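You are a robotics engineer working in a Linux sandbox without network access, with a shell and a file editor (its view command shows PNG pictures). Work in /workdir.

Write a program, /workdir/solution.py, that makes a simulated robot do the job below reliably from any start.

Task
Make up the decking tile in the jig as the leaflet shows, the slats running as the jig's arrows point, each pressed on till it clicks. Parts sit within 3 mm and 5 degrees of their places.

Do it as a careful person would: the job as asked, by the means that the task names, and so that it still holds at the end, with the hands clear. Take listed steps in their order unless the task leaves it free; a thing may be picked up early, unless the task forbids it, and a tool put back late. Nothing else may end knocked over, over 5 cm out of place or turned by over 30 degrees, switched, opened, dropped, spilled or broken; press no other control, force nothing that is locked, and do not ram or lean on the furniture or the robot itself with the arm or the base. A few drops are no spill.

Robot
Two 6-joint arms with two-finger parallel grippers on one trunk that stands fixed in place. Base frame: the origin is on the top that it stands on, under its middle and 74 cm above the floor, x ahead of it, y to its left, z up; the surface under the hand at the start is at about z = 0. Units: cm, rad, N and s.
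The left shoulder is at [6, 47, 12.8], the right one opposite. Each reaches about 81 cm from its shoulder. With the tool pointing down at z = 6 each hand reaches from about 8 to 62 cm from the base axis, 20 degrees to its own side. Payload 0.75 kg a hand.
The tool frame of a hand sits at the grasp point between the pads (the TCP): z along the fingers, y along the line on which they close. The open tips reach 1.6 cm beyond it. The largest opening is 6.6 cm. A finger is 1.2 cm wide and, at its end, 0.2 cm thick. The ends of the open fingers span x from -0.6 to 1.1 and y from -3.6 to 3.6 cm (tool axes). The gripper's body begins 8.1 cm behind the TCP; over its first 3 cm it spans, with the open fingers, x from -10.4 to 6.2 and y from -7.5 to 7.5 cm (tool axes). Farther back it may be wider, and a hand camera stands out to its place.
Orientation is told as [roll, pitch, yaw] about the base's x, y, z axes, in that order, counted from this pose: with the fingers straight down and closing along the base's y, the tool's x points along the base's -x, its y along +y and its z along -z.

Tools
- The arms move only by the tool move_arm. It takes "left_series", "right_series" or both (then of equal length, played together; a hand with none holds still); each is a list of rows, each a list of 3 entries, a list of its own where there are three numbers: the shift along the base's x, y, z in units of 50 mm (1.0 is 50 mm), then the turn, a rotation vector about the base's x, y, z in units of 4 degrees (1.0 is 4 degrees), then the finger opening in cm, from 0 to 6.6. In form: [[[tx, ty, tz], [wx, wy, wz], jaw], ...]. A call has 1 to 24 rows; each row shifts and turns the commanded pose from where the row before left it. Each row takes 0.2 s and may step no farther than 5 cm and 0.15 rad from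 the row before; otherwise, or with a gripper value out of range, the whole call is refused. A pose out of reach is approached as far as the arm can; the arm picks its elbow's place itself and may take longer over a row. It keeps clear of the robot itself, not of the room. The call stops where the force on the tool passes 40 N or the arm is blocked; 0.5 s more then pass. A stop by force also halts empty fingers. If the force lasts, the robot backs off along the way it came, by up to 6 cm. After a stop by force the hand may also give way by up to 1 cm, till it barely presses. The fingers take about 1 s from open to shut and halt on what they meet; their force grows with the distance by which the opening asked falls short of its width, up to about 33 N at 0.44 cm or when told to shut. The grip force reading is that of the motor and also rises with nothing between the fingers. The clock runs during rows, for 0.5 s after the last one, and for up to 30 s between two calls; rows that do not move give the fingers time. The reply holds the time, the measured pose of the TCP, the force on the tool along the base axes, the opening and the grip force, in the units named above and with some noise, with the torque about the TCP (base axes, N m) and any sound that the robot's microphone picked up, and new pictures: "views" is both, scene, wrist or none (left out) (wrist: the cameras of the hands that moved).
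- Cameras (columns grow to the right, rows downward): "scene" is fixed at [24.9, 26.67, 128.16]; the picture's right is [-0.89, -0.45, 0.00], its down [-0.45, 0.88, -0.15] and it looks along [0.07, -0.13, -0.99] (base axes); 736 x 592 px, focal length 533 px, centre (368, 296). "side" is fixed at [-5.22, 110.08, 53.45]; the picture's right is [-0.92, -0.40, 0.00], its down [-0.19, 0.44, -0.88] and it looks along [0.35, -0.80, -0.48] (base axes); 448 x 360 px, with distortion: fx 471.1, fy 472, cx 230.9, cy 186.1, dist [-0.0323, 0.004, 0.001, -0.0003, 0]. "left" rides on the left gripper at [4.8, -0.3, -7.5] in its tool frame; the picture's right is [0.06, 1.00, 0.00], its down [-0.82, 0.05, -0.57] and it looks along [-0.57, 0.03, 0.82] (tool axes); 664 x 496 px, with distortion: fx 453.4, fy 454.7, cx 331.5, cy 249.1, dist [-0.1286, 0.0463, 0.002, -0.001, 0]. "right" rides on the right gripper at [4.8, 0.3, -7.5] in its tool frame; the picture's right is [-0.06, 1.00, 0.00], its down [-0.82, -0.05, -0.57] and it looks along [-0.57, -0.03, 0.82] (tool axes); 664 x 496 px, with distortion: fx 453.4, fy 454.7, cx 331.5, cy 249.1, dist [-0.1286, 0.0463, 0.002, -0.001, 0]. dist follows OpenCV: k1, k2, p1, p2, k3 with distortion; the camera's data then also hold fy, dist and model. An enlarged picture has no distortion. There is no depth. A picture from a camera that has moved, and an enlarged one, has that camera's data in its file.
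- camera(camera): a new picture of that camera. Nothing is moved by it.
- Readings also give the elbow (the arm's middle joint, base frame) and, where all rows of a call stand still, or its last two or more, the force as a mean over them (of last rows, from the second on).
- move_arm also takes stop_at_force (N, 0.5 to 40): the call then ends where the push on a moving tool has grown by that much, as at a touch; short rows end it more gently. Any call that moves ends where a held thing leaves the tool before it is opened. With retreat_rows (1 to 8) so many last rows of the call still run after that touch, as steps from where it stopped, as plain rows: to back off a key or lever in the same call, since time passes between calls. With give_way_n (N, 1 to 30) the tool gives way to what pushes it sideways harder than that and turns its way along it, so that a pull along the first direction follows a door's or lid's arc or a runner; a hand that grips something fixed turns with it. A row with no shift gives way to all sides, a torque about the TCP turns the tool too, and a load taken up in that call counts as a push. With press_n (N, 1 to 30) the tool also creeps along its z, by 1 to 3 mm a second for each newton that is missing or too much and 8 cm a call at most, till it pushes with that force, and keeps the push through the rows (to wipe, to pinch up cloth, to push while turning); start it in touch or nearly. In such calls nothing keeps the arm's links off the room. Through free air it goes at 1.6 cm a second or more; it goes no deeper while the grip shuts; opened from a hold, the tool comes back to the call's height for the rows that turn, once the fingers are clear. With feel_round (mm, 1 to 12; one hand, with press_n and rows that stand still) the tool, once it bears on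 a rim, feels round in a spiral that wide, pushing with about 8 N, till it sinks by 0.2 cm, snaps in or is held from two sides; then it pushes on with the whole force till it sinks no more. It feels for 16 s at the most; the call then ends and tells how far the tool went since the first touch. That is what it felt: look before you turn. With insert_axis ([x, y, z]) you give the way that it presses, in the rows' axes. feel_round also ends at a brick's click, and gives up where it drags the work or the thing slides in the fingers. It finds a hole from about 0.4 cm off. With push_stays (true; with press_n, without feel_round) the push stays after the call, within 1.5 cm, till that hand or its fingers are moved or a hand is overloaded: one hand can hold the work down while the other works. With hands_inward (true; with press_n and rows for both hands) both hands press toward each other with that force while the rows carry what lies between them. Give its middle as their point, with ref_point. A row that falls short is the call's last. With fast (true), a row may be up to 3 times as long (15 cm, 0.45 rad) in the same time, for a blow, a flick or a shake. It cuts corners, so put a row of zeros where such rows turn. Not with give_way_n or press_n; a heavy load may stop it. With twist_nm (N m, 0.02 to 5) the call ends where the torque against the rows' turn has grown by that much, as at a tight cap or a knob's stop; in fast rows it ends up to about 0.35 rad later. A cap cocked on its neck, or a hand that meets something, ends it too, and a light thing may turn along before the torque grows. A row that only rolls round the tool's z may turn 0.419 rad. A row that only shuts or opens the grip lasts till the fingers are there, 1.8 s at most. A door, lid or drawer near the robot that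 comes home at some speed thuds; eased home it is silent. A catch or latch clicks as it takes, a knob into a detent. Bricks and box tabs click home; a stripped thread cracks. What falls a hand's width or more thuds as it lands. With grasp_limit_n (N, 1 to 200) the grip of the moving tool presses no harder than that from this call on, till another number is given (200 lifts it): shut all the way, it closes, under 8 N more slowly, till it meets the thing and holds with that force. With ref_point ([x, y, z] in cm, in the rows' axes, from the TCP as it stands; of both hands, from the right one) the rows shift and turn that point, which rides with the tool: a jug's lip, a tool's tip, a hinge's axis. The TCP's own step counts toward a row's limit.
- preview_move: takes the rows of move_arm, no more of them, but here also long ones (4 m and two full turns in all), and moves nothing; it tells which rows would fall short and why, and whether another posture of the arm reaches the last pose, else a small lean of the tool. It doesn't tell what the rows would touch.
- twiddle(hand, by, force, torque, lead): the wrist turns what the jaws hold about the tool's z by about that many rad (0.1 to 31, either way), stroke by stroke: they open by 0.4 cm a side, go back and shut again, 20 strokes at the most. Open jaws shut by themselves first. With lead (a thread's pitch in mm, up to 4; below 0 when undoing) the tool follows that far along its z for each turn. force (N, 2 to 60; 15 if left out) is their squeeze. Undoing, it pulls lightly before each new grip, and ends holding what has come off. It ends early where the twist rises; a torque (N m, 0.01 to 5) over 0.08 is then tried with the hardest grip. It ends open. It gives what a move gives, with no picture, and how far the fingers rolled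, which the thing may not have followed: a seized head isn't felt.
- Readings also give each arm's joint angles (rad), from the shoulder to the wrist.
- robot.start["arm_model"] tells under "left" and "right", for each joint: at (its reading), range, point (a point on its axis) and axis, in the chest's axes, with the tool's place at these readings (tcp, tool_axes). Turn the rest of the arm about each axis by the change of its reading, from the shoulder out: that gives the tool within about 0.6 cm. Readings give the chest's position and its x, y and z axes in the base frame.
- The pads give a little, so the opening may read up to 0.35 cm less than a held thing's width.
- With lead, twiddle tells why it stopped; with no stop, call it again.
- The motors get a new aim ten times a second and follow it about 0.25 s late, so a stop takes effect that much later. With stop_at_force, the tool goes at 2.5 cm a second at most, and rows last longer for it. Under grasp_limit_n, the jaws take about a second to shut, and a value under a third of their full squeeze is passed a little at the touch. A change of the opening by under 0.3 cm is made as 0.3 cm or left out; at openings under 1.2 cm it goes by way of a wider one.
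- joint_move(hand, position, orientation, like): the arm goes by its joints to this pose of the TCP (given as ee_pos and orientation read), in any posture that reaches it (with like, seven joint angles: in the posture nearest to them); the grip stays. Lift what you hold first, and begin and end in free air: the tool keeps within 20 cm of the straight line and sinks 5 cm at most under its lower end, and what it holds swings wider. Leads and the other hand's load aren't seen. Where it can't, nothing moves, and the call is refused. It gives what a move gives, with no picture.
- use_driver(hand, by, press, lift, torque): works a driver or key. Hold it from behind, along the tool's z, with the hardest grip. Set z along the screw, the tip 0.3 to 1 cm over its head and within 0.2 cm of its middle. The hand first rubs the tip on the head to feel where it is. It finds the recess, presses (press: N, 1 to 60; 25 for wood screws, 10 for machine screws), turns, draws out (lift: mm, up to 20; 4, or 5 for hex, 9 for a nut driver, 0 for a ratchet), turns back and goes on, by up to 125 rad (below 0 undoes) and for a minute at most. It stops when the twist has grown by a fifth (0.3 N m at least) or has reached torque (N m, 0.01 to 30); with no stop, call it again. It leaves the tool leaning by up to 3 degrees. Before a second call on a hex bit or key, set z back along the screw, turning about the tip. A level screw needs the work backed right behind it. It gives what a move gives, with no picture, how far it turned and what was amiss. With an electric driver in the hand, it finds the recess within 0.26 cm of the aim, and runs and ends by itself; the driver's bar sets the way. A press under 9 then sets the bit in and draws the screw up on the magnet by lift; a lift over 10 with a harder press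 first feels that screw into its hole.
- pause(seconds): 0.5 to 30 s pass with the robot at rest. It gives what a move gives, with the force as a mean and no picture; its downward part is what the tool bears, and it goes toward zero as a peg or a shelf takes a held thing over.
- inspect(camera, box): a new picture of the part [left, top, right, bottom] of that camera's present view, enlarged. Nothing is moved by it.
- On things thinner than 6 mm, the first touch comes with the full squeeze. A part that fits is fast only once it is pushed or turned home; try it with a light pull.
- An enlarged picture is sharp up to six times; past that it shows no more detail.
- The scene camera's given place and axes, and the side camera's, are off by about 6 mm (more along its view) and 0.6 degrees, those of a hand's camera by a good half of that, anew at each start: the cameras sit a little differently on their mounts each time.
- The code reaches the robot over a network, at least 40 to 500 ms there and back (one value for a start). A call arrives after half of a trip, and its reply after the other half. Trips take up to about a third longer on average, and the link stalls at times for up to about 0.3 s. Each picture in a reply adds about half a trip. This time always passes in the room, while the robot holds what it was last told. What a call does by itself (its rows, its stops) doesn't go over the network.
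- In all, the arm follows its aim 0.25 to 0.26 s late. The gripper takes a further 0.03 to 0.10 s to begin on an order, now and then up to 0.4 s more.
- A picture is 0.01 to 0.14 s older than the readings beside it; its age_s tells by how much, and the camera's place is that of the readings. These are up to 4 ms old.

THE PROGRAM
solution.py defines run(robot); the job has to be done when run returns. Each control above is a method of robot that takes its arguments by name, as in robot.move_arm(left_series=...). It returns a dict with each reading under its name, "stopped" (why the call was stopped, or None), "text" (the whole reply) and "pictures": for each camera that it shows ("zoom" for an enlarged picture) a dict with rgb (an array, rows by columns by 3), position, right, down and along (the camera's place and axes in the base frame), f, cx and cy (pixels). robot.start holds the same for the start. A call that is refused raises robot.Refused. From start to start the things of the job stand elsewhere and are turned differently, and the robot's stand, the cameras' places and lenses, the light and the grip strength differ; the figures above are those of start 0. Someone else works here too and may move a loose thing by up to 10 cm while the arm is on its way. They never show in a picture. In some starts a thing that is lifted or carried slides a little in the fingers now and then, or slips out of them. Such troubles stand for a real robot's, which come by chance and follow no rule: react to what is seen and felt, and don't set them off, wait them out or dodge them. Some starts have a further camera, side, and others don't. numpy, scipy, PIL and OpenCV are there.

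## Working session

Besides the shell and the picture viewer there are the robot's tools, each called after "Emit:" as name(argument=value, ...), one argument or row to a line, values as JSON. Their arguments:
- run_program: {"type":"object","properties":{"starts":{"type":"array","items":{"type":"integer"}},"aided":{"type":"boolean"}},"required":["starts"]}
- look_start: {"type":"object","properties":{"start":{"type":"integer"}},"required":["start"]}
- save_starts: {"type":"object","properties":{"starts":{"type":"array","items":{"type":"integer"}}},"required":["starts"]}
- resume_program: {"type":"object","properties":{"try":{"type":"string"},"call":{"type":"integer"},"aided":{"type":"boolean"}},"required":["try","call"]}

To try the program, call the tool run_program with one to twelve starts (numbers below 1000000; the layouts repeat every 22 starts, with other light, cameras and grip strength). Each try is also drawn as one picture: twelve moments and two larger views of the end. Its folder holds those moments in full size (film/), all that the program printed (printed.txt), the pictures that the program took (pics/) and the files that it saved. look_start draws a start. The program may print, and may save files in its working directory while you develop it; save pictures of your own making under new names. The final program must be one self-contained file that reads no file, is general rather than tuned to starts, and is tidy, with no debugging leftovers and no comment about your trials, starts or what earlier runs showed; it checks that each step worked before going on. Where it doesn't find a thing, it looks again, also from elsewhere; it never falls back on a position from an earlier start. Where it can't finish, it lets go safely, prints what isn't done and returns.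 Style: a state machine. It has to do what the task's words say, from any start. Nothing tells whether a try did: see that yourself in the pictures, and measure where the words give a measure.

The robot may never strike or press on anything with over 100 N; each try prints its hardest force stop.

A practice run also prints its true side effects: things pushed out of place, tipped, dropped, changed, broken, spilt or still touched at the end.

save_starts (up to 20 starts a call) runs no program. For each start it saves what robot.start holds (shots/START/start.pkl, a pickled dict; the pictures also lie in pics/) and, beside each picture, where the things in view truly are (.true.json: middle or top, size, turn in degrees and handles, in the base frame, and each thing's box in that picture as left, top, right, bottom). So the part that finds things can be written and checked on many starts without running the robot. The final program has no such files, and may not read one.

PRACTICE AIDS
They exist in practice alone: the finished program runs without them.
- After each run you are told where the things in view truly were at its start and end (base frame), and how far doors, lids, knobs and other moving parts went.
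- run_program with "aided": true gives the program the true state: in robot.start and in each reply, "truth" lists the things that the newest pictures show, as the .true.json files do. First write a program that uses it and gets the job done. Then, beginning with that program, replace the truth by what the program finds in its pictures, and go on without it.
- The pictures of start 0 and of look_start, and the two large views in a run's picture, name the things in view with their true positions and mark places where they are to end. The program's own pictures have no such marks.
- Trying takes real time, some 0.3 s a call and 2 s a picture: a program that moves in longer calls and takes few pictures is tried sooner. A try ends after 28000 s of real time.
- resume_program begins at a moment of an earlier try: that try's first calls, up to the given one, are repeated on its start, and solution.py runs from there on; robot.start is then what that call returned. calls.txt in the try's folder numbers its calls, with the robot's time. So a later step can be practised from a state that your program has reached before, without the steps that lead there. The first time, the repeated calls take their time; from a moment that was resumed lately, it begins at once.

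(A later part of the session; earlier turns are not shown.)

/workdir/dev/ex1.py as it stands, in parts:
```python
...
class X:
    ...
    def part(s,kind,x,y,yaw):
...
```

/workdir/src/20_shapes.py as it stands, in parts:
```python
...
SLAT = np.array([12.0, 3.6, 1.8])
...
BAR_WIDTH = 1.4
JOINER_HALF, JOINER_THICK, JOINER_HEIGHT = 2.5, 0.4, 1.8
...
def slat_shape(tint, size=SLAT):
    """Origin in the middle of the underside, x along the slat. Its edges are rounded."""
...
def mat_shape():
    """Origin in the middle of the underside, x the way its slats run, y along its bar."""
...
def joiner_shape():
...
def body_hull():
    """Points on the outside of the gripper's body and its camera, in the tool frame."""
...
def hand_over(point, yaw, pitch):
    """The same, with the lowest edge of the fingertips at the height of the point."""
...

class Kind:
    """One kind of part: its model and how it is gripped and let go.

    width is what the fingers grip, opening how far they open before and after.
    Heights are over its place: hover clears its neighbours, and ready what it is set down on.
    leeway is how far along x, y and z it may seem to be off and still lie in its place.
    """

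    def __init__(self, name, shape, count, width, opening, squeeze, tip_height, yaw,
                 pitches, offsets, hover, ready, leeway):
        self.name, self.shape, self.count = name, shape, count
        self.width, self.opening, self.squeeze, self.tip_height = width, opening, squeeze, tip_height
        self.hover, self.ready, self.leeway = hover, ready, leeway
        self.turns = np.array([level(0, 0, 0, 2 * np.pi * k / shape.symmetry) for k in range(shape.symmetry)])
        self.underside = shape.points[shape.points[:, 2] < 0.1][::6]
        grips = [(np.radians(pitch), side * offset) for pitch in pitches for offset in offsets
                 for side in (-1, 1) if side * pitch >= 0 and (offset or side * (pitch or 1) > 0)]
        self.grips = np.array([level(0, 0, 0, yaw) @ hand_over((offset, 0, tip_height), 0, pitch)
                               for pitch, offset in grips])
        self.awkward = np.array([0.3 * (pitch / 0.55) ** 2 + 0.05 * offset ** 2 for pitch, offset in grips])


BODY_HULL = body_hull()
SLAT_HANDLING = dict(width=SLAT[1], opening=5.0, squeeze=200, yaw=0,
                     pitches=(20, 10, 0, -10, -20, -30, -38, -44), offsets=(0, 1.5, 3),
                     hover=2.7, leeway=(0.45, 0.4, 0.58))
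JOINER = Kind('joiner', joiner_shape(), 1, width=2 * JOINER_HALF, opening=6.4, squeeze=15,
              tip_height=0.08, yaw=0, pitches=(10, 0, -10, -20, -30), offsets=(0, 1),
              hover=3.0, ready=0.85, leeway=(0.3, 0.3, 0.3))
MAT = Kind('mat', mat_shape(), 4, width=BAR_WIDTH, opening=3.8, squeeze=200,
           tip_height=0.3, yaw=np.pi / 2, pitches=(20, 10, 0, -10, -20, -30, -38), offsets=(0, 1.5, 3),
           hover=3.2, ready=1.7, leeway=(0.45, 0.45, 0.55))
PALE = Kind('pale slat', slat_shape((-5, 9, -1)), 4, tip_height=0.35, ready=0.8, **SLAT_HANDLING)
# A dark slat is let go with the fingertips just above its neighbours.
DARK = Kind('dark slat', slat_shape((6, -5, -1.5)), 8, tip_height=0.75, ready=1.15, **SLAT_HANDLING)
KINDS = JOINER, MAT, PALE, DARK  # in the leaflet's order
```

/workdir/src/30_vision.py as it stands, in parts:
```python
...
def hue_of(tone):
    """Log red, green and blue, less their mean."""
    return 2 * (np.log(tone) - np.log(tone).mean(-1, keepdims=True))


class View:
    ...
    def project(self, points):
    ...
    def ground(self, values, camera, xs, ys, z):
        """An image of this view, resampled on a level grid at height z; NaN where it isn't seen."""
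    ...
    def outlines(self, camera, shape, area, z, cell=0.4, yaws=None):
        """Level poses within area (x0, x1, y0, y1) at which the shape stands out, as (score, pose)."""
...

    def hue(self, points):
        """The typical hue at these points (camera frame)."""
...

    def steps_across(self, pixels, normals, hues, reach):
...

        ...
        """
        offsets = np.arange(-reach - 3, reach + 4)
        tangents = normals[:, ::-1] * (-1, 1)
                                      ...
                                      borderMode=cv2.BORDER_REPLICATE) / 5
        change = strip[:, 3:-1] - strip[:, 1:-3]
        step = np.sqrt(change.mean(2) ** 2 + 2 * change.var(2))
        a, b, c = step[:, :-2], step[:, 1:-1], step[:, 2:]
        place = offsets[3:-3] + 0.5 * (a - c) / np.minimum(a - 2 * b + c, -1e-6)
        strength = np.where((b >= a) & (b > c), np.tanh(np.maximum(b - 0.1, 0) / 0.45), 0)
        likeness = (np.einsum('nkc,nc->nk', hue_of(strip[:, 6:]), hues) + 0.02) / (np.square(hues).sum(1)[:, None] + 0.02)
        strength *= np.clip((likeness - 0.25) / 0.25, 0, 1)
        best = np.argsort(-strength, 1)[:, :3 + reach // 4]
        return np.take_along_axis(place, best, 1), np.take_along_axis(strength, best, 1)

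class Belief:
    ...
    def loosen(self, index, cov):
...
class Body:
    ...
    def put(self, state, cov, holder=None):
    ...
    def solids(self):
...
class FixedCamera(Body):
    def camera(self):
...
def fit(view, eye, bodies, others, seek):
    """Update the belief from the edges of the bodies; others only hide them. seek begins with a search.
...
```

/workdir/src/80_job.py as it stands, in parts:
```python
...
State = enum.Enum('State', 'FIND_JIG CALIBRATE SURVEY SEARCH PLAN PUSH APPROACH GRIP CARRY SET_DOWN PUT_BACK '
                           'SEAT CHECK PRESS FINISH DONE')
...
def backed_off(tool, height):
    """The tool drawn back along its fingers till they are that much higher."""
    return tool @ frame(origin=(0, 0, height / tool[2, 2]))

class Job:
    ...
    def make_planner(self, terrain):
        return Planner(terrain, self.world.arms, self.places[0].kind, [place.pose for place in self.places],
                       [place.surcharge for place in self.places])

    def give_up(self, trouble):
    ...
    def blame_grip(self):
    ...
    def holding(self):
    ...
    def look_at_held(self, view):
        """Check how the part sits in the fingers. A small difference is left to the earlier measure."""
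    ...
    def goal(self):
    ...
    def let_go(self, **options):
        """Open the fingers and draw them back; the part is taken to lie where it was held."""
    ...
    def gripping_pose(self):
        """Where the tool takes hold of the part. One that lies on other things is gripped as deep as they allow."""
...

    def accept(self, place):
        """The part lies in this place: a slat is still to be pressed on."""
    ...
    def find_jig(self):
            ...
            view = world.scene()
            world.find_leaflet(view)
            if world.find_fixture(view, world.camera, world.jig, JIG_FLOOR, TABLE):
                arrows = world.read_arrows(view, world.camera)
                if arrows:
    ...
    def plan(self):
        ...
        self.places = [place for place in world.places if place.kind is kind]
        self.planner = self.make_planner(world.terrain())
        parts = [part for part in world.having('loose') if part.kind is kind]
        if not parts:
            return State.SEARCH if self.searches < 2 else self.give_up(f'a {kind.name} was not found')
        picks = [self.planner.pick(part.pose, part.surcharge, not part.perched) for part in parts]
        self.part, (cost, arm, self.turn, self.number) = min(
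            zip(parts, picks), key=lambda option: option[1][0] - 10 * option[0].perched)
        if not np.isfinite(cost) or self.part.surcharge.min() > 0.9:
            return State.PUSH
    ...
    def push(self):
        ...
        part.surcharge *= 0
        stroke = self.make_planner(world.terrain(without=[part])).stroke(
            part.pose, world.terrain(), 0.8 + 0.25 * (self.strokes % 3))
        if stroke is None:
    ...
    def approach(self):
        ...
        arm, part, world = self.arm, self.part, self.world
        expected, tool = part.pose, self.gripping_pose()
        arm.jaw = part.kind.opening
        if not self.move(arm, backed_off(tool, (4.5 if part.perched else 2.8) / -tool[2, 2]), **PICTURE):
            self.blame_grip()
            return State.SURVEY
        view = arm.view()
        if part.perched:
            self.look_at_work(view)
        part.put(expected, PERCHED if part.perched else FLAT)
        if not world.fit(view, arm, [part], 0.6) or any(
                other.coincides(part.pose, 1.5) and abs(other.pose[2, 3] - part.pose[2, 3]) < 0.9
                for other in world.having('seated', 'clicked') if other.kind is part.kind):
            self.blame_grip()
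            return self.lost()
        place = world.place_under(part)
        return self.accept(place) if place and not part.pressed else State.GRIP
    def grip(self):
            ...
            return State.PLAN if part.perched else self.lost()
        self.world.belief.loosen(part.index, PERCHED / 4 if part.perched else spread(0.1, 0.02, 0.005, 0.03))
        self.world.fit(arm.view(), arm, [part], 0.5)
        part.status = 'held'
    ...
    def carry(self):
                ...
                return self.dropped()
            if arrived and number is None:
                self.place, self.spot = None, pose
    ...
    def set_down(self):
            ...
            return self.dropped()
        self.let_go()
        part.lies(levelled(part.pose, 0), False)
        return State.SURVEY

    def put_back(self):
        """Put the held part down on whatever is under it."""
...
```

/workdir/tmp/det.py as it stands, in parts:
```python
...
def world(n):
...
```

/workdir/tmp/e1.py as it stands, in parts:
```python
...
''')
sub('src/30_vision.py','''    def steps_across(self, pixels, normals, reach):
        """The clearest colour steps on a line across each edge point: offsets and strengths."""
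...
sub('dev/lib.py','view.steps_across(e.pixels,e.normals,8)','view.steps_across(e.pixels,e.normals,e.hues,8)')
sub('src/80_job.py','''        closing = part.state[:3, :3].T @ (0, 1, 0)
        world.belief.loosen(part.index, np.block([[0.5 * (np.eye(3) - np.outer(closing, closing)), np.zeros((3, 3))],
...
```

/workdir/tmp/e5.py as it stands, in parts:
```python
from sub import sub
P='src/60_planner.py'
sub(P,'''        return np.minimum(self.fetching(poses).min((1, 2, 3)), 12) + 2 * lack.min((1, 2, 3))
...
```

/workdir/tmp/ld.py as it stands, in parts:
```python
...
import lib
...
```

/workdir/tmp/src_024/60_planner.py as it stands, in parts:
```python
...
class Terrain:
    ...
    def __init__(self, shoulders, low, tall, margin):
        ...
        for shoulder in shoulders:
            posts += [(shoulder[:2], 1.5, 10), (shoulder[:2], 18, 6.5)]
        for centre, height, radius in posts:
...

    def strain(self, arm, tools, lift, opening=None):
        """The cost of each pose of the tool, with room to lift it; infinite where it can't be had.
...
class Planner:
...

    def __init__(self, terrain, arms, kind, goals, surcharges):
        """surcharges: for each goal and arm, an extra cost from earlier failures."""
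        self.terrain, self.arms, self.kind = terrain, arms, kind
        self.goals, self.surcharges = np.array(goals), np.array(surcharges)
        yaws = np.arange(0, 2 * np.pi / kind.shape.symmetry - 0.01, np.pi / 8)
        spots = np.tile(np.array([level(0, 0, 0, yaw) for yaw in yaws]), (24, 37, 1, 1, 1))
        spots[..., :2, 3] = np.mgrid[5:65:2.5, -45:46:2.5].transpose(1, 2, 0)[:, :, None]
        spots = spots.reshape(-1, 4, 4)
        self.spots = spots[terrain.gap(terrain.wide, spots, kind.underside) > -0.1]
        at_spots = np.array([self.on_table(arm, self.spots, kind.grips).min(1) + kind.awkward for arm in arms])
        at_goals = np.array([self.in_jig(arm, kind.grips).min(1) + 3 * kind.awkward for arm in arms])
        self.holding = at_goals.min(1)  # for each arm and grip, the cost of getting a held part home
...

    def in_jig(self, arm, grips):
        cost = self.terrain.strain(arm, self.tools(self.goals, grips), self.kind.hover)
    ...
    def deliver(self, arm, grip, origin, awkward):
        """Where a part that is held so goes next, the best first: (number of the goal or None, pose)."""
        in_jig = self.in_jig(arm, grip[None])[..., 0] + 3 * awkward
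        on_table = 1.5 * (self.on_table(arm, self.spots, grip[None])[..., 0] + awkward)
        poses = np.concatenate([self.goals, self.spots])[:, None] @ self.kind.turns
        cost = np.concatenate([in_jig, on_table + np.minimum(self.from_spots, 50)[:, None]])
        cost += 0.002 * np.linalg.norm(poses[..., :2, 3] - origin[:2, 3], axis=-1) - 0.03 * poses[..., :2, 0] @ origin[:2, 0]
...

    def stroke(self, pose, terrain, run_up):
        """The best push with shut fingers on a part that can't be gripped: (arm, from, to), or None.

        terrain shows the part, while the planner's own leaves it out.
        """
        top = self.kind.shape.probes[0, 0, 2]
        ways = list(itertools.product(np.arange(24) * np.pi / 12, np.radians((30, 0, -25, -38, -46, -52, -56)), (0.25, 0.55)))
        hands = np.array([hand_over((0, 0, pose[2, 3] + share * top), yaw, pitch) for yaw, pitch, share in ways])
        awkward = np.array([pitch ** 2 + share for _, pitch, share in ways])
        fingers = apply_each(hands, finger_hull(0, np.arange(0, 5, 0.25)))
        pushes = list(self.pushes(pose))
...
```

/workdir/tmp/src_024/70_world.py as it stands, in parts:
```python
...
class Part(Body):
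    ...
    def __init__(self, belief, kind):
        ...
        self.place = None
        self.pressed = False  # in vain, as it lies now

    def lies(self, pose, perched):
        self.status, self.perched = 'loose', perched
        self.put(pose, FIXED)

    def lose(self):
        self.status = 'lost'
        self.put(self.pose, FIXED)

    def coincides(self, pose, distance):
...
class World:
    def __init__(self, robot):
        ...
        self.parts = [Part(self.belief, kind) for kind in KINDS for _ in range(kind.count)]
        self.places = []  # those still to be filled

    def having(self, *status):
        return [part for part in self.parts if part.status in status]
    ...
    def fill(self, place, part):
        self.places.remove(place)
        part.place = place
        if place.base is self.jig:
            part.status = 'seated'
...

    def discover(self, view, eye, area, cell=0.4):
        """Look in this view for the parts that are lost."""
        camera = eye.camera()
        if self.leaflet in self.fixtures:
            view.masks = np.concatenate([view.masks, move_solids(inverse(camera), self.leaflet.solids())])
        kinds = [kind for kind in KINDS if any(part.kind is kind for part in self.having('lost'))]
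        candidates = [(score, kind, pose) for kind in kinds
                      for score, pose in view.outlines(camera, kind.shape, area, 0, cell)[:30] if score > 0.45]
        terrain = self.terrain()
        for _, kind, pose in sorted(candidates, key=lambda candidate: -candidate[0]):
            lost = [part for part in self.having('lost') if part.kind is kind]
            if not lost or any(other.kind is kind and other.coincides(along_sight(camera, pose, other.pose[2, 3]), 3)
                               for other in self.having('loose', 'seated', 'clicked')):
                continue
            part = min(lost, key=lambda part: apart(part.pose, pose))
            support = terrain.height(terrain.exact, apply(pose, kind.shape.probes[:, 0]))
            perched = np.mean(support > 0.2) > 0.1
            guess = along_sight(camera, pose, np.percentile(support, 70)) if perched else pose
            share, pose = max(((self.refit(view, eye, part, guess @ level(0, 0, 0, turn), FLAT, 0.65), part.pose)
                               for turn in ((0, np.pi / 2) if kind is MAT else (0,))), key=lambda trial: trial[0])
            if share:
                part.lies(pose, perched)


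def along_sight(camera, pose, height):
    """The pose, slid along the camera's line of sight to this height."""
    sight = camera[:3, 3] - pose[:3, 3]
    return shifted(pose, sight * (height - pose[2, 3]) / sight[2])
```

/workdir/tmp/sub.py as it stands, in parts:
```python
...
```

View /workdir/tmp/a.png

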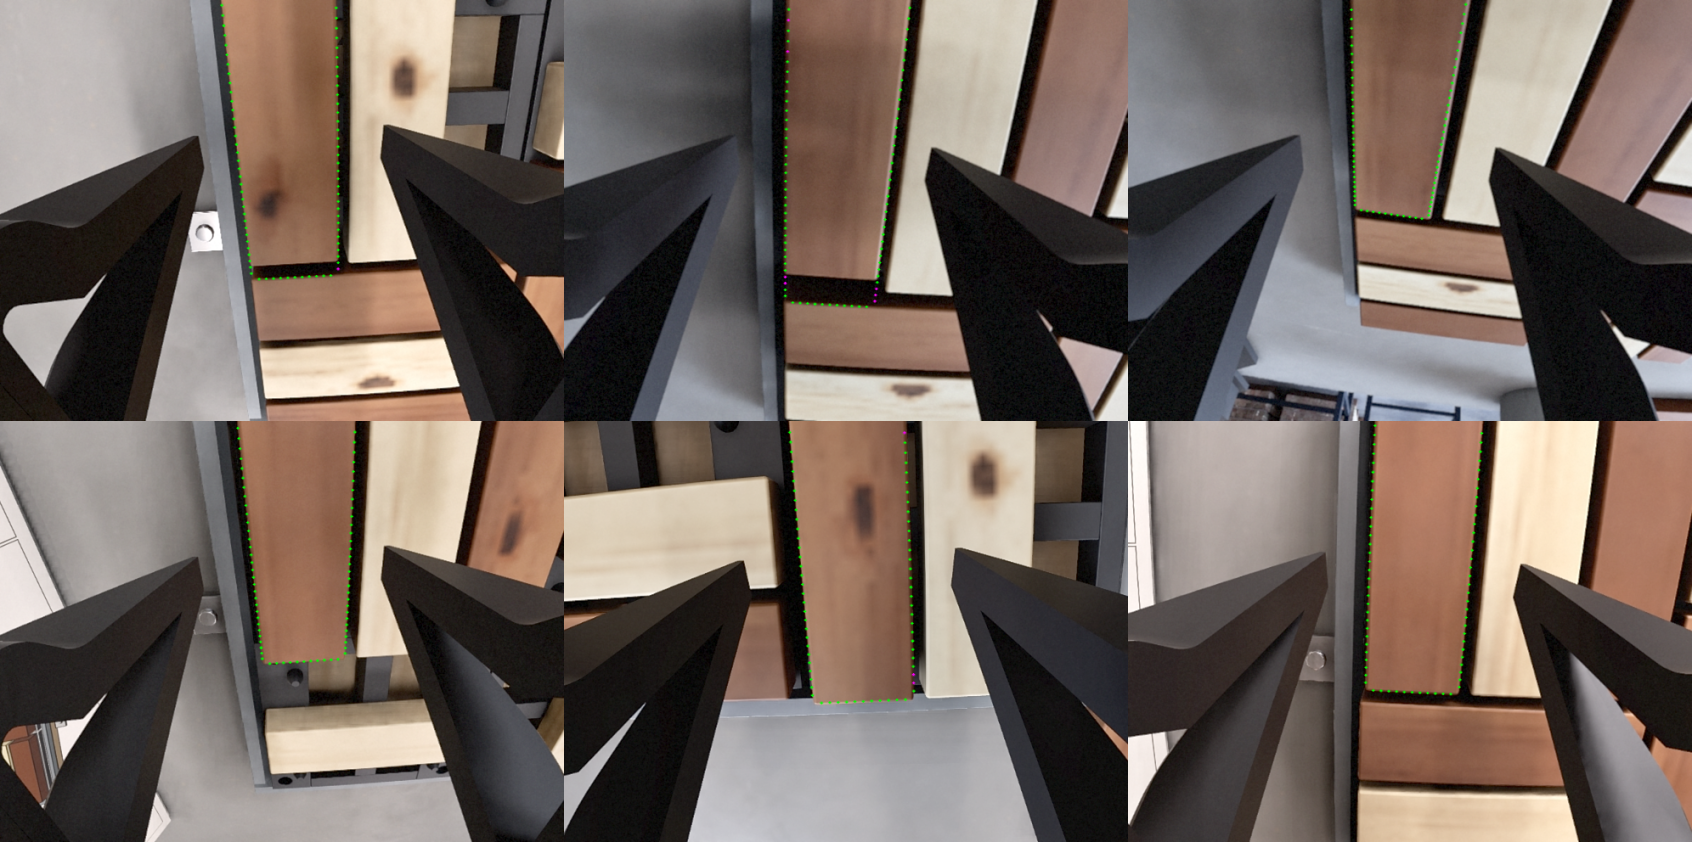

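```bash
cd /workdir/tmp; python - <<'E'
from sub import sub
sub('src/30_vision.py','''    """Log red, green and blue, less their mean."""
    return 2 * (np.log(tone) - np.log(tone).mean(-1, keepdims=True))
''','''    """Red, green and blue less their mean: nothing for what is grey or black."""
    return np.square(tone) - np.square(tone).mean(-1, keepdims=True)
''')
sub('src/30_vision.py','np.arange(-reach - 3, reach + 4)','np.arange(-reach - 2, reach + 5)')
sub('src/30_vision.py','strip[:, 3:-1] - strip[:, 1:-3]','strip[:, 2:-2] - strip[:, :-4]')
sub('src/30_vision.py','offsets[3:-3] + 0.5','offsets[2:-4] + 0.5')
sub('src/30_vision.py','''hues) + 0.02) / (np.square(hues).sum(1)[:, None] + 0.02)
        strength *= np.clip((likeness - 0.25) / 0.25, 0, 1)
''','''hues) + 80) / (np.square(hues).sum(1)[:, None] + 80)
        strength *= np.clip((likeness - 0.2) / 0.25, 0, 1)
''')
E
python t3.py
```

```text
start1/lu450.pkl dark slat True 0.70 0.90 [0.4 -0.3 -0.9 -0.2 -0.6 -0.1] err [1.9 0.3 -2.2 0.2]
start16/lu251.pkl pale slat False 0.99 0.81 [0.2 0.1 0.1 0 0 0] err [-1.9 -1.1 0.3 0]
start16/lu465.pkl dark slat False 0.96 0.89 [-0.2 0 0.4 0 -0.3 0] err [-1.4 -0.1 1.1 0.6]
start18/lu471.pkl dark slat False 0.00 0.98 [0 0 0 0 0 0] err [0.8 0.5 1.1 0.2]
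start4/lu333.pkl dark slat False 0.95 0.93 [0.6 0.6 -1.8 0 -1.7 0.4] err [-1.5 -1.1 2.9 -0.4]
start4/lu373.pkl dark slat False 0.98 0.95 [-0.1 0 -0.3 0 0.1 0] err [-1.9 0.1 2 0.4]
start4/lu505.pkl dark slat True 0.78 0.98 [1.4 -0.3 1.3 -0.4 -2.4 -0.4] err [-16.2 -0.1 0.8 -0.5]
start4/lu523.pkl dark slat True 0.00 0.87 [0 0 0 0 0 0] err [-18.2 -1 2.6 0]
start4/lu562.pkl dark slat True 1.00 0.93 [-0.1 0.4 -2.8 0.3 3.2 -0.3] err [-2.3 0.5 1.4 0.4]
start4/lu591.pkl dark slat False 0.83 0.70 [0.2 0.1 0.1 0.3 -0.1 0] err [-1.5 0.3 1 0.1]
start6/lu211.pkl pale slat False 0.98 0.86 [0 0.1 0 0.2 0.2 -0.1] err [-1.3 0.2 1.3 -0.1]
start6/lu400.pkl dark slat False 0.97 0.96 [-0.2 0.1 0.1 -0.1 0 0.2] err [-2.7 0.7 1.4 -0.7]
start6/lu437.pkl dark slat False 0.97 0.90 [0.4 -0.2 0.2 -0.2 0.2 0.5] err [-2.3 -0.1 1.7 -0.3]
start6/lu477.pkl dark slat False 0.94 0.65 [-0.4 0 0.1 0.1 -0.5 0.3] err [-1.3 0.5 2.3 -0.4]
93 [ 0.76 -0.01  0.04 -0.09] [2.79 0.47 0.93 0.32]
start1/ch456.pkl dark slat 0.00 true [1.1 4 7 0] est [0 0 1.5 0]
start14/ch317.pkl dark slat 1.00 true [-1 0 1 0] est [-1.6 2.6 3.1 -0.2]
start14/ch424.pkl dark slat 1.00 true [-1 0 1 0] est [-2.5 -1.8 1.8 0.6]
start18/ch372.pkl dark slat 1.00 true [0 0 1 0] est [-1.4 -2.5 3 -0.3]
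start19/ch437.pkl dark slat 1.00 true [-1 0 1 0] est [-1.1 2.4 2.7 0.1]
start4/ch314.pkl dark slat 0.96 true [1 0 1 0] est [-0.8 3 1 0.7]
start4/ch416.pkl dark slat 1.00 true [0 0 1 0] est [-1.2 -2.6 2.7 0.1]
start4/ch496.pkl dark slat 0.97 true [-10 -0.1 7 0] est [-6.8 -0.1 1.6 -0.1]
start4/ch512.pkl dark slat 0.92 true [-12.1 3.7 7 0] est [-5.8 3.5 -1.5 0.2]
start6/ch279.pkl dark slat 0.99 true [0 0 1 0] est [1.6 -0.7 -1.1 0.4]
start6/ch531.pkl dark slat 1.00 true [0 0 1 0] est [-2 -0.7 4.3 -0.1]
```

```bash
cd /workdir/tmp
python - <<'E'
s=open('/workdir/src/20_shapes.py').read()
i=s.index('class Kind:')
s=s[:i]+'''class Kind:
    """One kind of part: its model and how it is gripped and let go.

    width is what the fingers grip, opening how far they open before and after.
    Heights are over its place: hover clears its neighbours, and ready what it is set down on.
    leeway is how far along x, y and z it may seem to be off and still lie in its place.
    """

    def __init__(self, name, shape, count, width, opening, squeeze, tip_height, yaw,
                 pitches, offsets, hover, ready, leeway):
        self.name, self.shape, self.count = name, shape, count
        self.width, self.opening, self.squeeze, self.tip_height = width, opening, squeeze, tip_height
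        self.hover, self.ready, self.leeway = hover, ready, leeway
        self.upright, self.on_back, self.on_side = self, None, None
        self.turns = np.array([level(0, 0, 0, 2 * np.pi * k / shape.symmetry) for k in range(shape.symmetry)])
        self.underside = shape.points[shape.points[:, 2] < 0.1][::6]
        grips = [(np.radians(pitch), side * offset) for pitch in pitches for offset in offsets
                 for side in (-1, 1) if side * pitch >= 0 and (offset or side * (pitch or 1) > 0)]
        self.grips = np.array([level(0, 0, 0, yaw) @ hand_over((offset, 0, tip_height), 0, pitch)
                               for pitch, offset in grips])
        self.awkward = np.array([0.3 * (pitch / 0.55) ** 2 + 0.05 * offset ** 2 for pitch, offset in grips])


class Upset(Kind):
    """A slat that lies the wrong way up. It is set on one edge at a free spot, so that it tips back.

    tipping is its pose as it is let go, from the one in which it is to land.
    """

    def __init__(self, upright, size, tipping, **handling):
        super().__init__(upright.name, slat_shape(upright.shape.tint, size), 0, size[1], size[1] + 1.7,
                         200, yaw=0, hover=1.5, ready=0, leeway=0, **handling)
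        self.upright, self.tipping = upright, tipping


def slat_kind(name, tint, count, tip_height, ready):
    kind = Kind(name, slat_shape(tint), count, width=SLAT[1], opening=5.0, squeeze=200, tip_height=tip_height,
                yaw=0, pitches=(20, 10, 0, -10, -20, -30, -38, -44), offsets=(0, 1.5, 3),
                hover=2.7, ready=ready, leeway=(0.45, 0.4, 0.58))
    x, y, z = SLAT / (2, 2, 1)
    on_end = frame(rot_y(-np.radians(72)), (-x, 0, 0)) @ frame(rot_x(np.pi), (x, 0, z))
    on_edge = frame(rot_x(np.radians(52)), (0, -y, 0)) @ frame(rot_x(-np.pi / 2), (0, 0, z / 2))
    kind.on_back = Upset(kind, SLAT, on_end, tip_height=0.3, pitches=(0, -20, -30, -38, -44), offsets=(0, 3, 4))
    kind.on_side = Upset(kind, SLAT[[0, 2, 1]], on_edge, tip_height=2.5, pitches=(15, 0, -15, -30, -40), offsets=(0, 3))
    return kind


BODY_HULL = body_hull()
JOINER = Kind('joiner', joiner_shape(), 1, width=2 * JOINER_HALF, opening=6.4, squeeze=15,
              tip_height=0.08, yaw=0, pitches=(10, 0, -10, -20, -30), offsets=(0, 1),
              hover=3.0, ready=0.85, leeway=(0.3, 0.3, 0.4))
MAT = Kind('mat', mat_shape(), 4, width=BAR_WIDTH, opening=3.8, squeeze=200,
           tip_height=0.3, yaw=np.pi / 2, pitches=(20, 10, 0, -10, -20, -30, -38), offsets=(0, 1.5, 3),
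           hover=3.2, ready=1.7, leeway=(0.45, 0.45, 0.55))
PALE = slat_kind('pale slat', (-5, 9, -1), 4, tip_height=0.35, ready=0.8)
DARK = slat_kind('dark slat', (6, -5, -1.5), 8, tip_height=0.75, ready=1.15)  # let go just above its neighbours
KINDS = JOINER, MAT, PALE, DARK  # in the leaflet's order
'''
open('/workdir/src/20_shapes.py','w').write(s)
E
cat > t5.py <<'E'
from ld import *
for k in (DARK.on_back,DARK.on_side):
    P=apply(k.tipping,k.shape.points); print(P.min(0),P.max(0),np.degrees(lean(k.tipping)), apply(k.tipping,(0,0,k.shape.points[:,2].max()/2)), k.tipping[:3,2])
import json
for r in sorted(glob.glob('/workdir/runs/024_start*')):
    l=[x.strip() for x in open(r+'/log.txt') if 'lies' in x][:1]; print(l)
E
python t5.py
```

```text
[-7.67 -1.77  0.04] [-2.34  1.77 11.92] 108.0 [-5.02 -0.    5.99] [ 0.95 -0.   -0.31]
[-5.96 -3.17  0.05] [5.96 0.37 3.9 ] 37.99999999999999 [ 0.   -1.41  1.96] [0.   0.62 0.79]
['lies [0.1 -0.1 3.4 0.1 -0.1 -0.1]  NOT']
['lies [0.1 -0.6 1.8 -0.5 -0.8 -0.1]  OK']
['lies [0.1 0.6 0.7 -0.5 -1.4 0]  OK']
['lies [-2.3 0.6 3.1 0 -0.9 -0.2]  NOT']
['lies [-0.7 0.4 0.2 -0.3 0 -0.5]  OK']
['lies [0.6 0.1 0.2 -0.1 -0.7 0.2]  OK']
['lies [0.3 -0.2 1 -0.7 -0.2 0]  OK']
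['lies [-0.5 -0.7 1.1 0.1 0.5 0.2]  OK']
['lies [-0.8 0.5 2.4 0.7 0.4 -0.6]  OK']
['lies [-1.2 0.4 0.8 -0.5 -0.1 -0.1]  OK']
```

```bash
cd /workdir/tmp; cat > t6.py <<'E'
from ld import *
def score(patch,cell):
    a=np.arange(16)*np.pi/8; n=8; R,C=patch.shape[0]-2*n,patch.shape[1]-2*n
    def ring(r): return np.array([patch[n+i:n+i+R,n+j:n+j+C] for i,j in np.rint(r/cell*np.c_[np.cos(a),np.sin(a)]).astype(int)])
    return np.nan_to_num(np.percentile(ring(.56)-ring(.35),25,axis=0))
out=[]
for f in sorted(glob.glob('/workdir/runs/024_start*/lu*.pkl'))+sorted(glob.glob('/workdir/runs/024_start1/ch*.pkl')):
    j,h=load(f)
    if h and (h<2 and 'start1/' not in f or not j.holding()): continue
    w=j.world; a=j.arm; v=a.view()
    if h: j.look_at_held(v)
    else: w.refit(v,a,j.part,raised(j.goal(),.6),spread(0.25, 0.35, 0.05, 0.035), 0.5)
    cam=inverse(j.part.pose)@a.camera(); b=cv2.GaussianBlur(np.log(v.rgb.mean(2)+6),(0,0),.8)
    p=v.ground(b,cam,np.arange(-6,6,.07),np.arange(-1.75,1.76,.07),1.8); s=score(p,.07); k=np.unravel_index(s.argmax(),s.shape)
    out.append((s.max(),f[18:],j.part.kind.name,round(-6+.56+k[0]*.07,2),round(-1.75+.56+k[1]*.07,2)))
for o in sorted(out)[::-1][:22]: print('%.2f'%o[0],*o[1:])
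E
python t6.py
```

```text
1.57 start1/lu450.pkl dark slat 4.29 0.0
1.51 start1/ch456.pkl dark slat 4.43 0.77
1.47 start1/lu452.pkl dark slat 4.22 0.07
1.30 start1/ch440.pkl dark slat 4.29 0.0
1.27 start1/lu433.pkl dark slat 4.29 0.0
1.22 start1/lu434.pkl dark slat 4.29 0.0
0.72 start6/lu148.pkl pale slat -1.31 0.07
0.70 start11/lu161.pkl pale slat -1.31 0.07
0.66 start16/lu194.pkl pale slat 1.42 -0.14
0.63 start19/lu134.pkl pale slat 1.35 -0.07
0.62 start4/lu156.pkl pale slat 1.35 -0.07
0.60 start1/lu253.pkl pale slat -0.4 -0.98
0.55 start19/lu193.pkl pale slat -0.47 -0.91
0.54 start14/lu220.pkl pale slat -0.26 -0.91
0.53 start1/lu252.pkl pale slat -0.4 -0.98
0.49 start14/lu185.pkl pale slat 1.35 -0.14
0.48 start4/lu193.pkl pale slat -0.4 -0.98
0.46 start18/lu215.pkl pale slat -1.24 0.07
0.46 start1/lu176.pkl pale slat 1.28 -0.07
0.45 start16/lu251.pkl pale slat -0.26 -0.98
0.45 start14/lu273.pkl dark slat 1.42 0.49
0.45 start1/lu174.pkl pale slat 1.49 -0.07
```

```bash
cd /workdir/tmp; cat > e2.py <<'E'
from sub import sub
P='src/60_planner.py'; W='src/70_world.py'; J='src/80_job.py'
sub(P,'(shoulder[:2], 18, 6.5)]','(shoulder[:2], 18, 9.3)]')
sub(P,'''    def strain(self, arm''','''    def free_spots(self, underside, symmetry):
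        """Poses on the table at which a part has room."""
        yaws = np.arange(0, 2 * np.pi / symmetry - 0.01, np.pi / 8)
        spots = np.tile(np.array([level(0, 0, 0, yaw) for yaw in yaws]), (24, 37, 1, 1, 1))
        spots[..., :2, 3] = np.mgrid[5:65:2.5, -45:46:2.5].transpose(1, 2, 0)[:, :, None]
        spots = spots.reshape(-1, 4, 4)
        return spots[self.gap(self.wide, spots, underside) > -0.1]

    def strain(self, arm''')
sub(P,'''    def __init__(self, terrain, arms, kind, goals, surcharges):
        """surcharges: for each goal and arm, an extra cost from earlier failures."""
        self.terrain, self.arms, self.kind = terrain, arms, kind
        self.goals, self.surcharges = np.array(goals), np.array(surcharges)
        yaws = np.arange(0, 2 * np.pi / kind.shape.symmetry - 0.01, np.pi / 8)
        spots = np.tile(np.array([level(0, 0, 0, yaw) for yaw in yaws]), (24, 37, 1, 1, 1))
        spots[..., :2, 3] = np.mgrid[5:65:2.5, -45:46:2.5].transpose(1, 2, 0)[:, :, None]
        spots = spots.reshape(-1, 4, 4)
        self.spots = spots[terrain.gap(terrain.wide, spots, kind.underside) > -0.1]
''','''    def __init__(self, terrain, arms, kind, places):
        self.terrain, self.arms, self.kind = terrain, arms, kind
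        self.spots = terrain.free_spots(kind.underside, kind.shape.symmetry)
        if kind is kind.upright:
            self.goals = np.array([place.pose for place in places])
            self.surcharges = np.array([place.surcharge for place in places])
        else:  # its goal is to be tipped over, where it has ample room to land and is easy to fetch again
            landings = terrain.free_spots(kind.upright.underside * (1.4, 1.8, 1), 1)[::5]
            self.goals = landings @ kind.tipping
            self.surcharges = np.repeat(Planner(terrain, arms, kind.upright, places).hardship(landings)[:, None], 2, 1)
''')
sub(P,'at_goals = np.array([self.in_jig(','at_goals = np.array([self.at_goals(')
sub(P,'def in_jig(self','def at_goals(self')
sub(P,'''        in_jig = self.in_jig(arm, grip[None])''','''        at_goals = self.at_goals(arm, grip[None])''')
sub(P,'np.concatenate([in_jig, on_table','np.concatenate([at_goals, on_table')
sub(P,'''    def stroke(self, pose, terrain, run_up):
        """The best push with shut fingers on a part that can't be gripped: (arm, from, to), or None.

        terrain shows the part, while the planner's own leaves it out.
        """
''','''    def stroke(self, pose, terrain, attempt):
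        """The best push with shut fingers on a part that can't be gripped: (arm, from, to), or None.

        terrain shows the part, while the planner's own leaves it out. Each attempt differs a little.
        """
        run_up, variety = 0.8 + 0.25 * (attempt % 3), np.random.default_rng(attempt)
''')
sub(P,'''share for _, pitch, share in ways])
''','''share for _, pitch, share in ways]) + 0.3 * variety.random(len(ways))
''')
sub(W,'''        self.pressed = False  # in vain, as it lies now
''','''        self.pressed = False  # in vain, as it lies now
        self.strayed = False  # it was lost once, and may lie any way up

    def become(self, kind):
        if kind is not self.kind:
            self.kind, self.shape, self.surcharge = kind, kind.shape, np.zeros((2, len(kind.grips)))
''')
sub(W,'''        self.status = 'lost'
        self.put(self.pose, FIXED)
''','''        self.status, self.strayed = 'lost', True
        self.put(self.pose, FIXED)
        self.become(self.kind.upright)
''')
sub(W,'''        self.places = []  # those still to be filled
''','''        self.places = []  # those still to be filled
        self.tidy = None  # the scene as it looked after the latest place was filled
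''')
sub(W,'''        part.place = place
''','''        part.place, self.tidy = place, None
''')
s=open('/workdir/'+W).read(); i=s.index('    def discover('); k=s.index('def along_sight')
s=s[:i]+'''    def discover(self, view, eye, area, cell=0.4):
        """Look in this view for the parts that are lost.

        The jig's pattern can mimic a part, so there only what is new to the scene camera counts.
        """
        camera, terrain = eye.camera(), self.terrain()
        if self.leaflet in self.fixtures:
            view.masks = np.concatenate([view.masks, move_solids(inverse(camera), self.leaflet.solids())])
        kinds = {part.kind for part in self.having('lost')}
        kinds |= {part.kind.on_side for part in self.having('lost') if part.strayed and part.kind.on_side}
        candidates = [(score, kind, pose) for kind in kinds
                      for score, pose in view.outlines(camera, kind.shape, area, 0, cell)[:30]]
        for score, kind, pose in sorted(candidates, key=lambda candidate: -candidate[0]):
            lost = [part for part in self.having('lost') if part.kind is kind.upright]
            if not lost or any(other.kind.upright is kind.upright
                               and other.coincides(along_sight(camera, pose, other.pose[2, 3]), 3)
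                               for other in self.having('loose', 'seated', 'clicked')):
                continue
            face = apply(pose, kind.shape.probes[:, 0])
            support = terrain.height(terrain.exact, face)
            perched = np.mean(support > 0.2) > 0.1
            new = eye is self.camera and view.change(self.tidy, apply(inverse(camera), face)) > 0.3
            if not new and (perched or score < 0.45):
                continue
            part = min(lost, key=lambda part: apart(part.pose, pose))
            guess = along_sight(camera, pose, np.percentile(support, 70)) if perched else pose
            part.shape = kind.shape
            share, pose = max(((self.refit(view, eye, part, guess @ level(0, 0, 0, turn), FLAT, 0.4), part.pose)
                               for turn in ((0, np.pi / 2) if kind is MAT else (0,))), key=lambda trial: trial[0])
            part.shape = part.kind.shape
            if share > 0.65 or (share and new):
                part.become(kind)
                part.lies(pose, perched or share < 0.65)

    def examine(self, view, eye, part):
        """Fit a loose part in a close view. If it doesn't lie flat as thought, try it leaning and on its side."""
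        start, kind = part.pose, part.kind
        part.put(start, PERCHED if part.perched else FLAT)
        least = 0.6 if not part.perched and not part.strayed else 0.9
        if not self.fit(view, eye, [part], least):
            flat = kind.upright if kind is kind.upright.on_side else kind
            poises = [(flat, roll, pitch) for roll in (0, -0.3, 0.3, -0.65, 0.65) for pitch in (0, -0.22, 0.22)]
            poises += [(flat.upright.on_side, roll, 0) for roll in (0, -0.3, 0.3) if flat.upright.on_side]
            trials = []
            for guess, roll, pitch in poises:
                part.shape = guess.shape
                pose = levelled(start, start[2, 3]) @ frame(rot_y(pitch) @ rot_x(roll))
                pose = raised(pose, max(-apply(pose, guess.underside)[:, 2].min(), 0))
                share = self.refit(view, eye, part, pose, PERCHED)
                sunk = max(-0.3 - apply(part.pose, guess.underside)[:, 2].min(), 0)
                trials.append((share - sunk - 0.1 * lean(part.pose), guess, part.pose))
            merit, guess, pose = max(trials, key=lambda trial: trial[0])
            part.shape = kind.shape
            if merit < 0.55:
                part.put(start, FIXED)
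                return False
            part.become(guess)
            part.perched = part.perched or lean(pose) > 0.07 or pose[2, 3] > 0.4
            part.put(pose if part.perched else levelled(pose, 0), FLAT / 25)
        if part.strayed and part.kind.on_back and view.shows_hole(inverse(part.pose) @ eye.camera()):
            part.become(part.kind.on_back)
        return True


'''+s[k:]
open('/workdir/'+W,'w').write(s)
sub('src/30_vision.py','''    def hue(self, points):''','''    def shows_hole(self, camera):
        """Whether a slat has a pin hole in its upper face; camera is in the slat's frame.

        A hole has a sharp rim all round, which a knot has not.
        """
        brightness, cell = np.log(self.tone.mean(2)), 0.07
        steps, turns = np.arange(-12, 13) * cell, np.arange(16) * np.pi / 8
        for x in (-PIN_SPAN, PIN_SPAN):
            patch = self.ground(brightness, camera, x + steps, steps, SLAT[2])
            outside, inside = (np.array([patch[i:i + 9, j:j + 9] for i, j in
                                         8 + np.rint(radius / cell * np.c_[np.cos(turns), np.sin(turns)]).astype(int)])
                               for radius in (0.56, 0.35))
            if (np.mean(outside - inside > 0.25, 0) > 0.7).any():
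                return True
        return False

    def change(self, earlier, points):
        """The share of these points (camera frame) that look different from an earlier view."""
        columns, rows = np.clip(self.project(points).astype(int), 0, self.size - 1).T
        return np.mean(np.abs(self.tone - earlier.tone)[rows, columns].max(1) > 0.9)

    def hue(self, points):''')
sub(J,'''    """The tool drawn back along its fingers till they are that much higher."""
    return tool @ frame(origin=(0, 0, height / tool[2, 2]))''','''    """The tool drawn back along its fingers till they are that much higher, unless they lie flat."""
    return tool @ frame(origin=(0, 0, height / min(tool[2, 2], -0.7)))''')
sub(J,'''        return Planner(terrain, self.world.arms, self.places[0].kind, [place.pose for place in self.places],
                       [place.surcharge for place in self.places])''','''        return Planner(terrain, self.world.arms, self.part.kind, self.places)''')
sub(J,'''        world.find_leaflet(view)
        world.confirm(view)
''','''        world.tidy = world.tidy or view
        world.find_leaflet(view)
        world.confirm(view)
''')
sub(J,'''        self.planner = self.make_planner(world.terrain())
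        parts = [part for part in world.having('loose') if part.kind is kind]
        if not parts:
            return State.SEARCH if self.searches < 2 else self.give_up(f'a {kind.name} was not found')
        picks = [self.planner.pick(part.pose, part.surcharge, not part.perched) for part in parts]
        self.part, (cost, arm, self.turn, self.number) = min(
            zip(parts, picks), key=lambda option: option[1][0] - 10 * option[0].perched)
''','''        parts = [part for part in world.having('loose') if part.kind.upright is kind]
        if not parts:
            return State.SEARCH if self.searches < 2 else self.give_up(f'a {kind.name} was not found')
        parts = [part for part in parts if part.perched or part.kind is not kind][:1] or parts
        self.part = parts[0]
        self.planner = self.make_planner(world.terrain())
        picks = [self.planner.pick(part.pose, part.surcharge, not part.perched) for part in parts]
        self.part, (cost, arm, self.turn, self.number) = min(zip(parts, picks), key=lambda option: option[1][0])
''')
sub(J,'''.stroke(
            part.pose, world.terrain(), 0.8 + 0.25 * (self.strokes % 3))''','''.stroke(part.pose, world.terrain(), self.strokes)''')
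sub(J,'''        expected, tool = part.pose, self.gripping_pose()
''','''        planned, tool = part.kind, self.gripping_pose()
''')
sub(J,'''        part.put(expected, PERCHED if part.perched else FLAT)
        if not world.fit(view, arm, [part], 0.6) or any(
                other.coincides(part.pose, 1.5) and abs(other.pose[2, 3] - part.pose[2, 3]) < 0.9
                for other in world.having('seated', 'clicked') if other.kind is part.kind):
            self.blame_grip()
            return self.lost()
''','''        self.blame_grip()
        if not world.examine(view, arm, part) or any(
                other.coincides(part.pose, 1.5) and abs(other.pose[2, 3] - part.pose[2, 3]) < 0.9
                for other in world.having('seated', 'clicked') if other.kind is planned.upright):
            return self.lost()
        if part.kind is not planned:
            return State.PLAN
''')
sub(J,'''        self.world.belief.loosen(part.index, PERCHED / 4 if part.perched else spread(0.1, 0.02, 0.005, 0.03))
''','''        if part.perched:
            part.put(self.squared(), PERCHED / 4)
        self.world.belief.loosen(part.index, spread(0.1, 0.02, 0.005, 0.03))
''')
sub(J,'''    def accept(self, place):''','''    def squared(self):
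        """The pose of the part once the closing fingers have set it square between them."""
        tool, grip = self.arm.tool(), self.turn @ self.part.kind.grips[self.number]
        held = inverse(tool) @ self.part.pose
        middle = apply(held, apply(grip, TIP))
        turn = rotation(np.cross(held[:3, :3] @ grip[:3, 1], (0, 1, 0)))
        return tool @ frame(turn, middle * (1, 0, 1)) @ shifted(held, -middle)

    def accept(self, place):''')
sub(J,'''            if arrived and number is None:''','''            if arrived and (number is None or part.kind is not part.kind.upright):''')
sub(J,'''        self.let_go()
        part.lies(levelled(part.pose, 0), False)
''','''        self.let_go()
        if lean(self.spot) > 0.1:  # it has tipped over
            return self.lost()
        part.lies(levelled(part.pose, 0), False)
''')
E
python e2.py; grep -n "blame_grip" ../src/80_job.py
```

```text
59:    def blame_grip(self):
282:            self.blame_grip()
287:        self.blame_grip()
307:            self.blame_grip()
334:        self.blame_grip()
```

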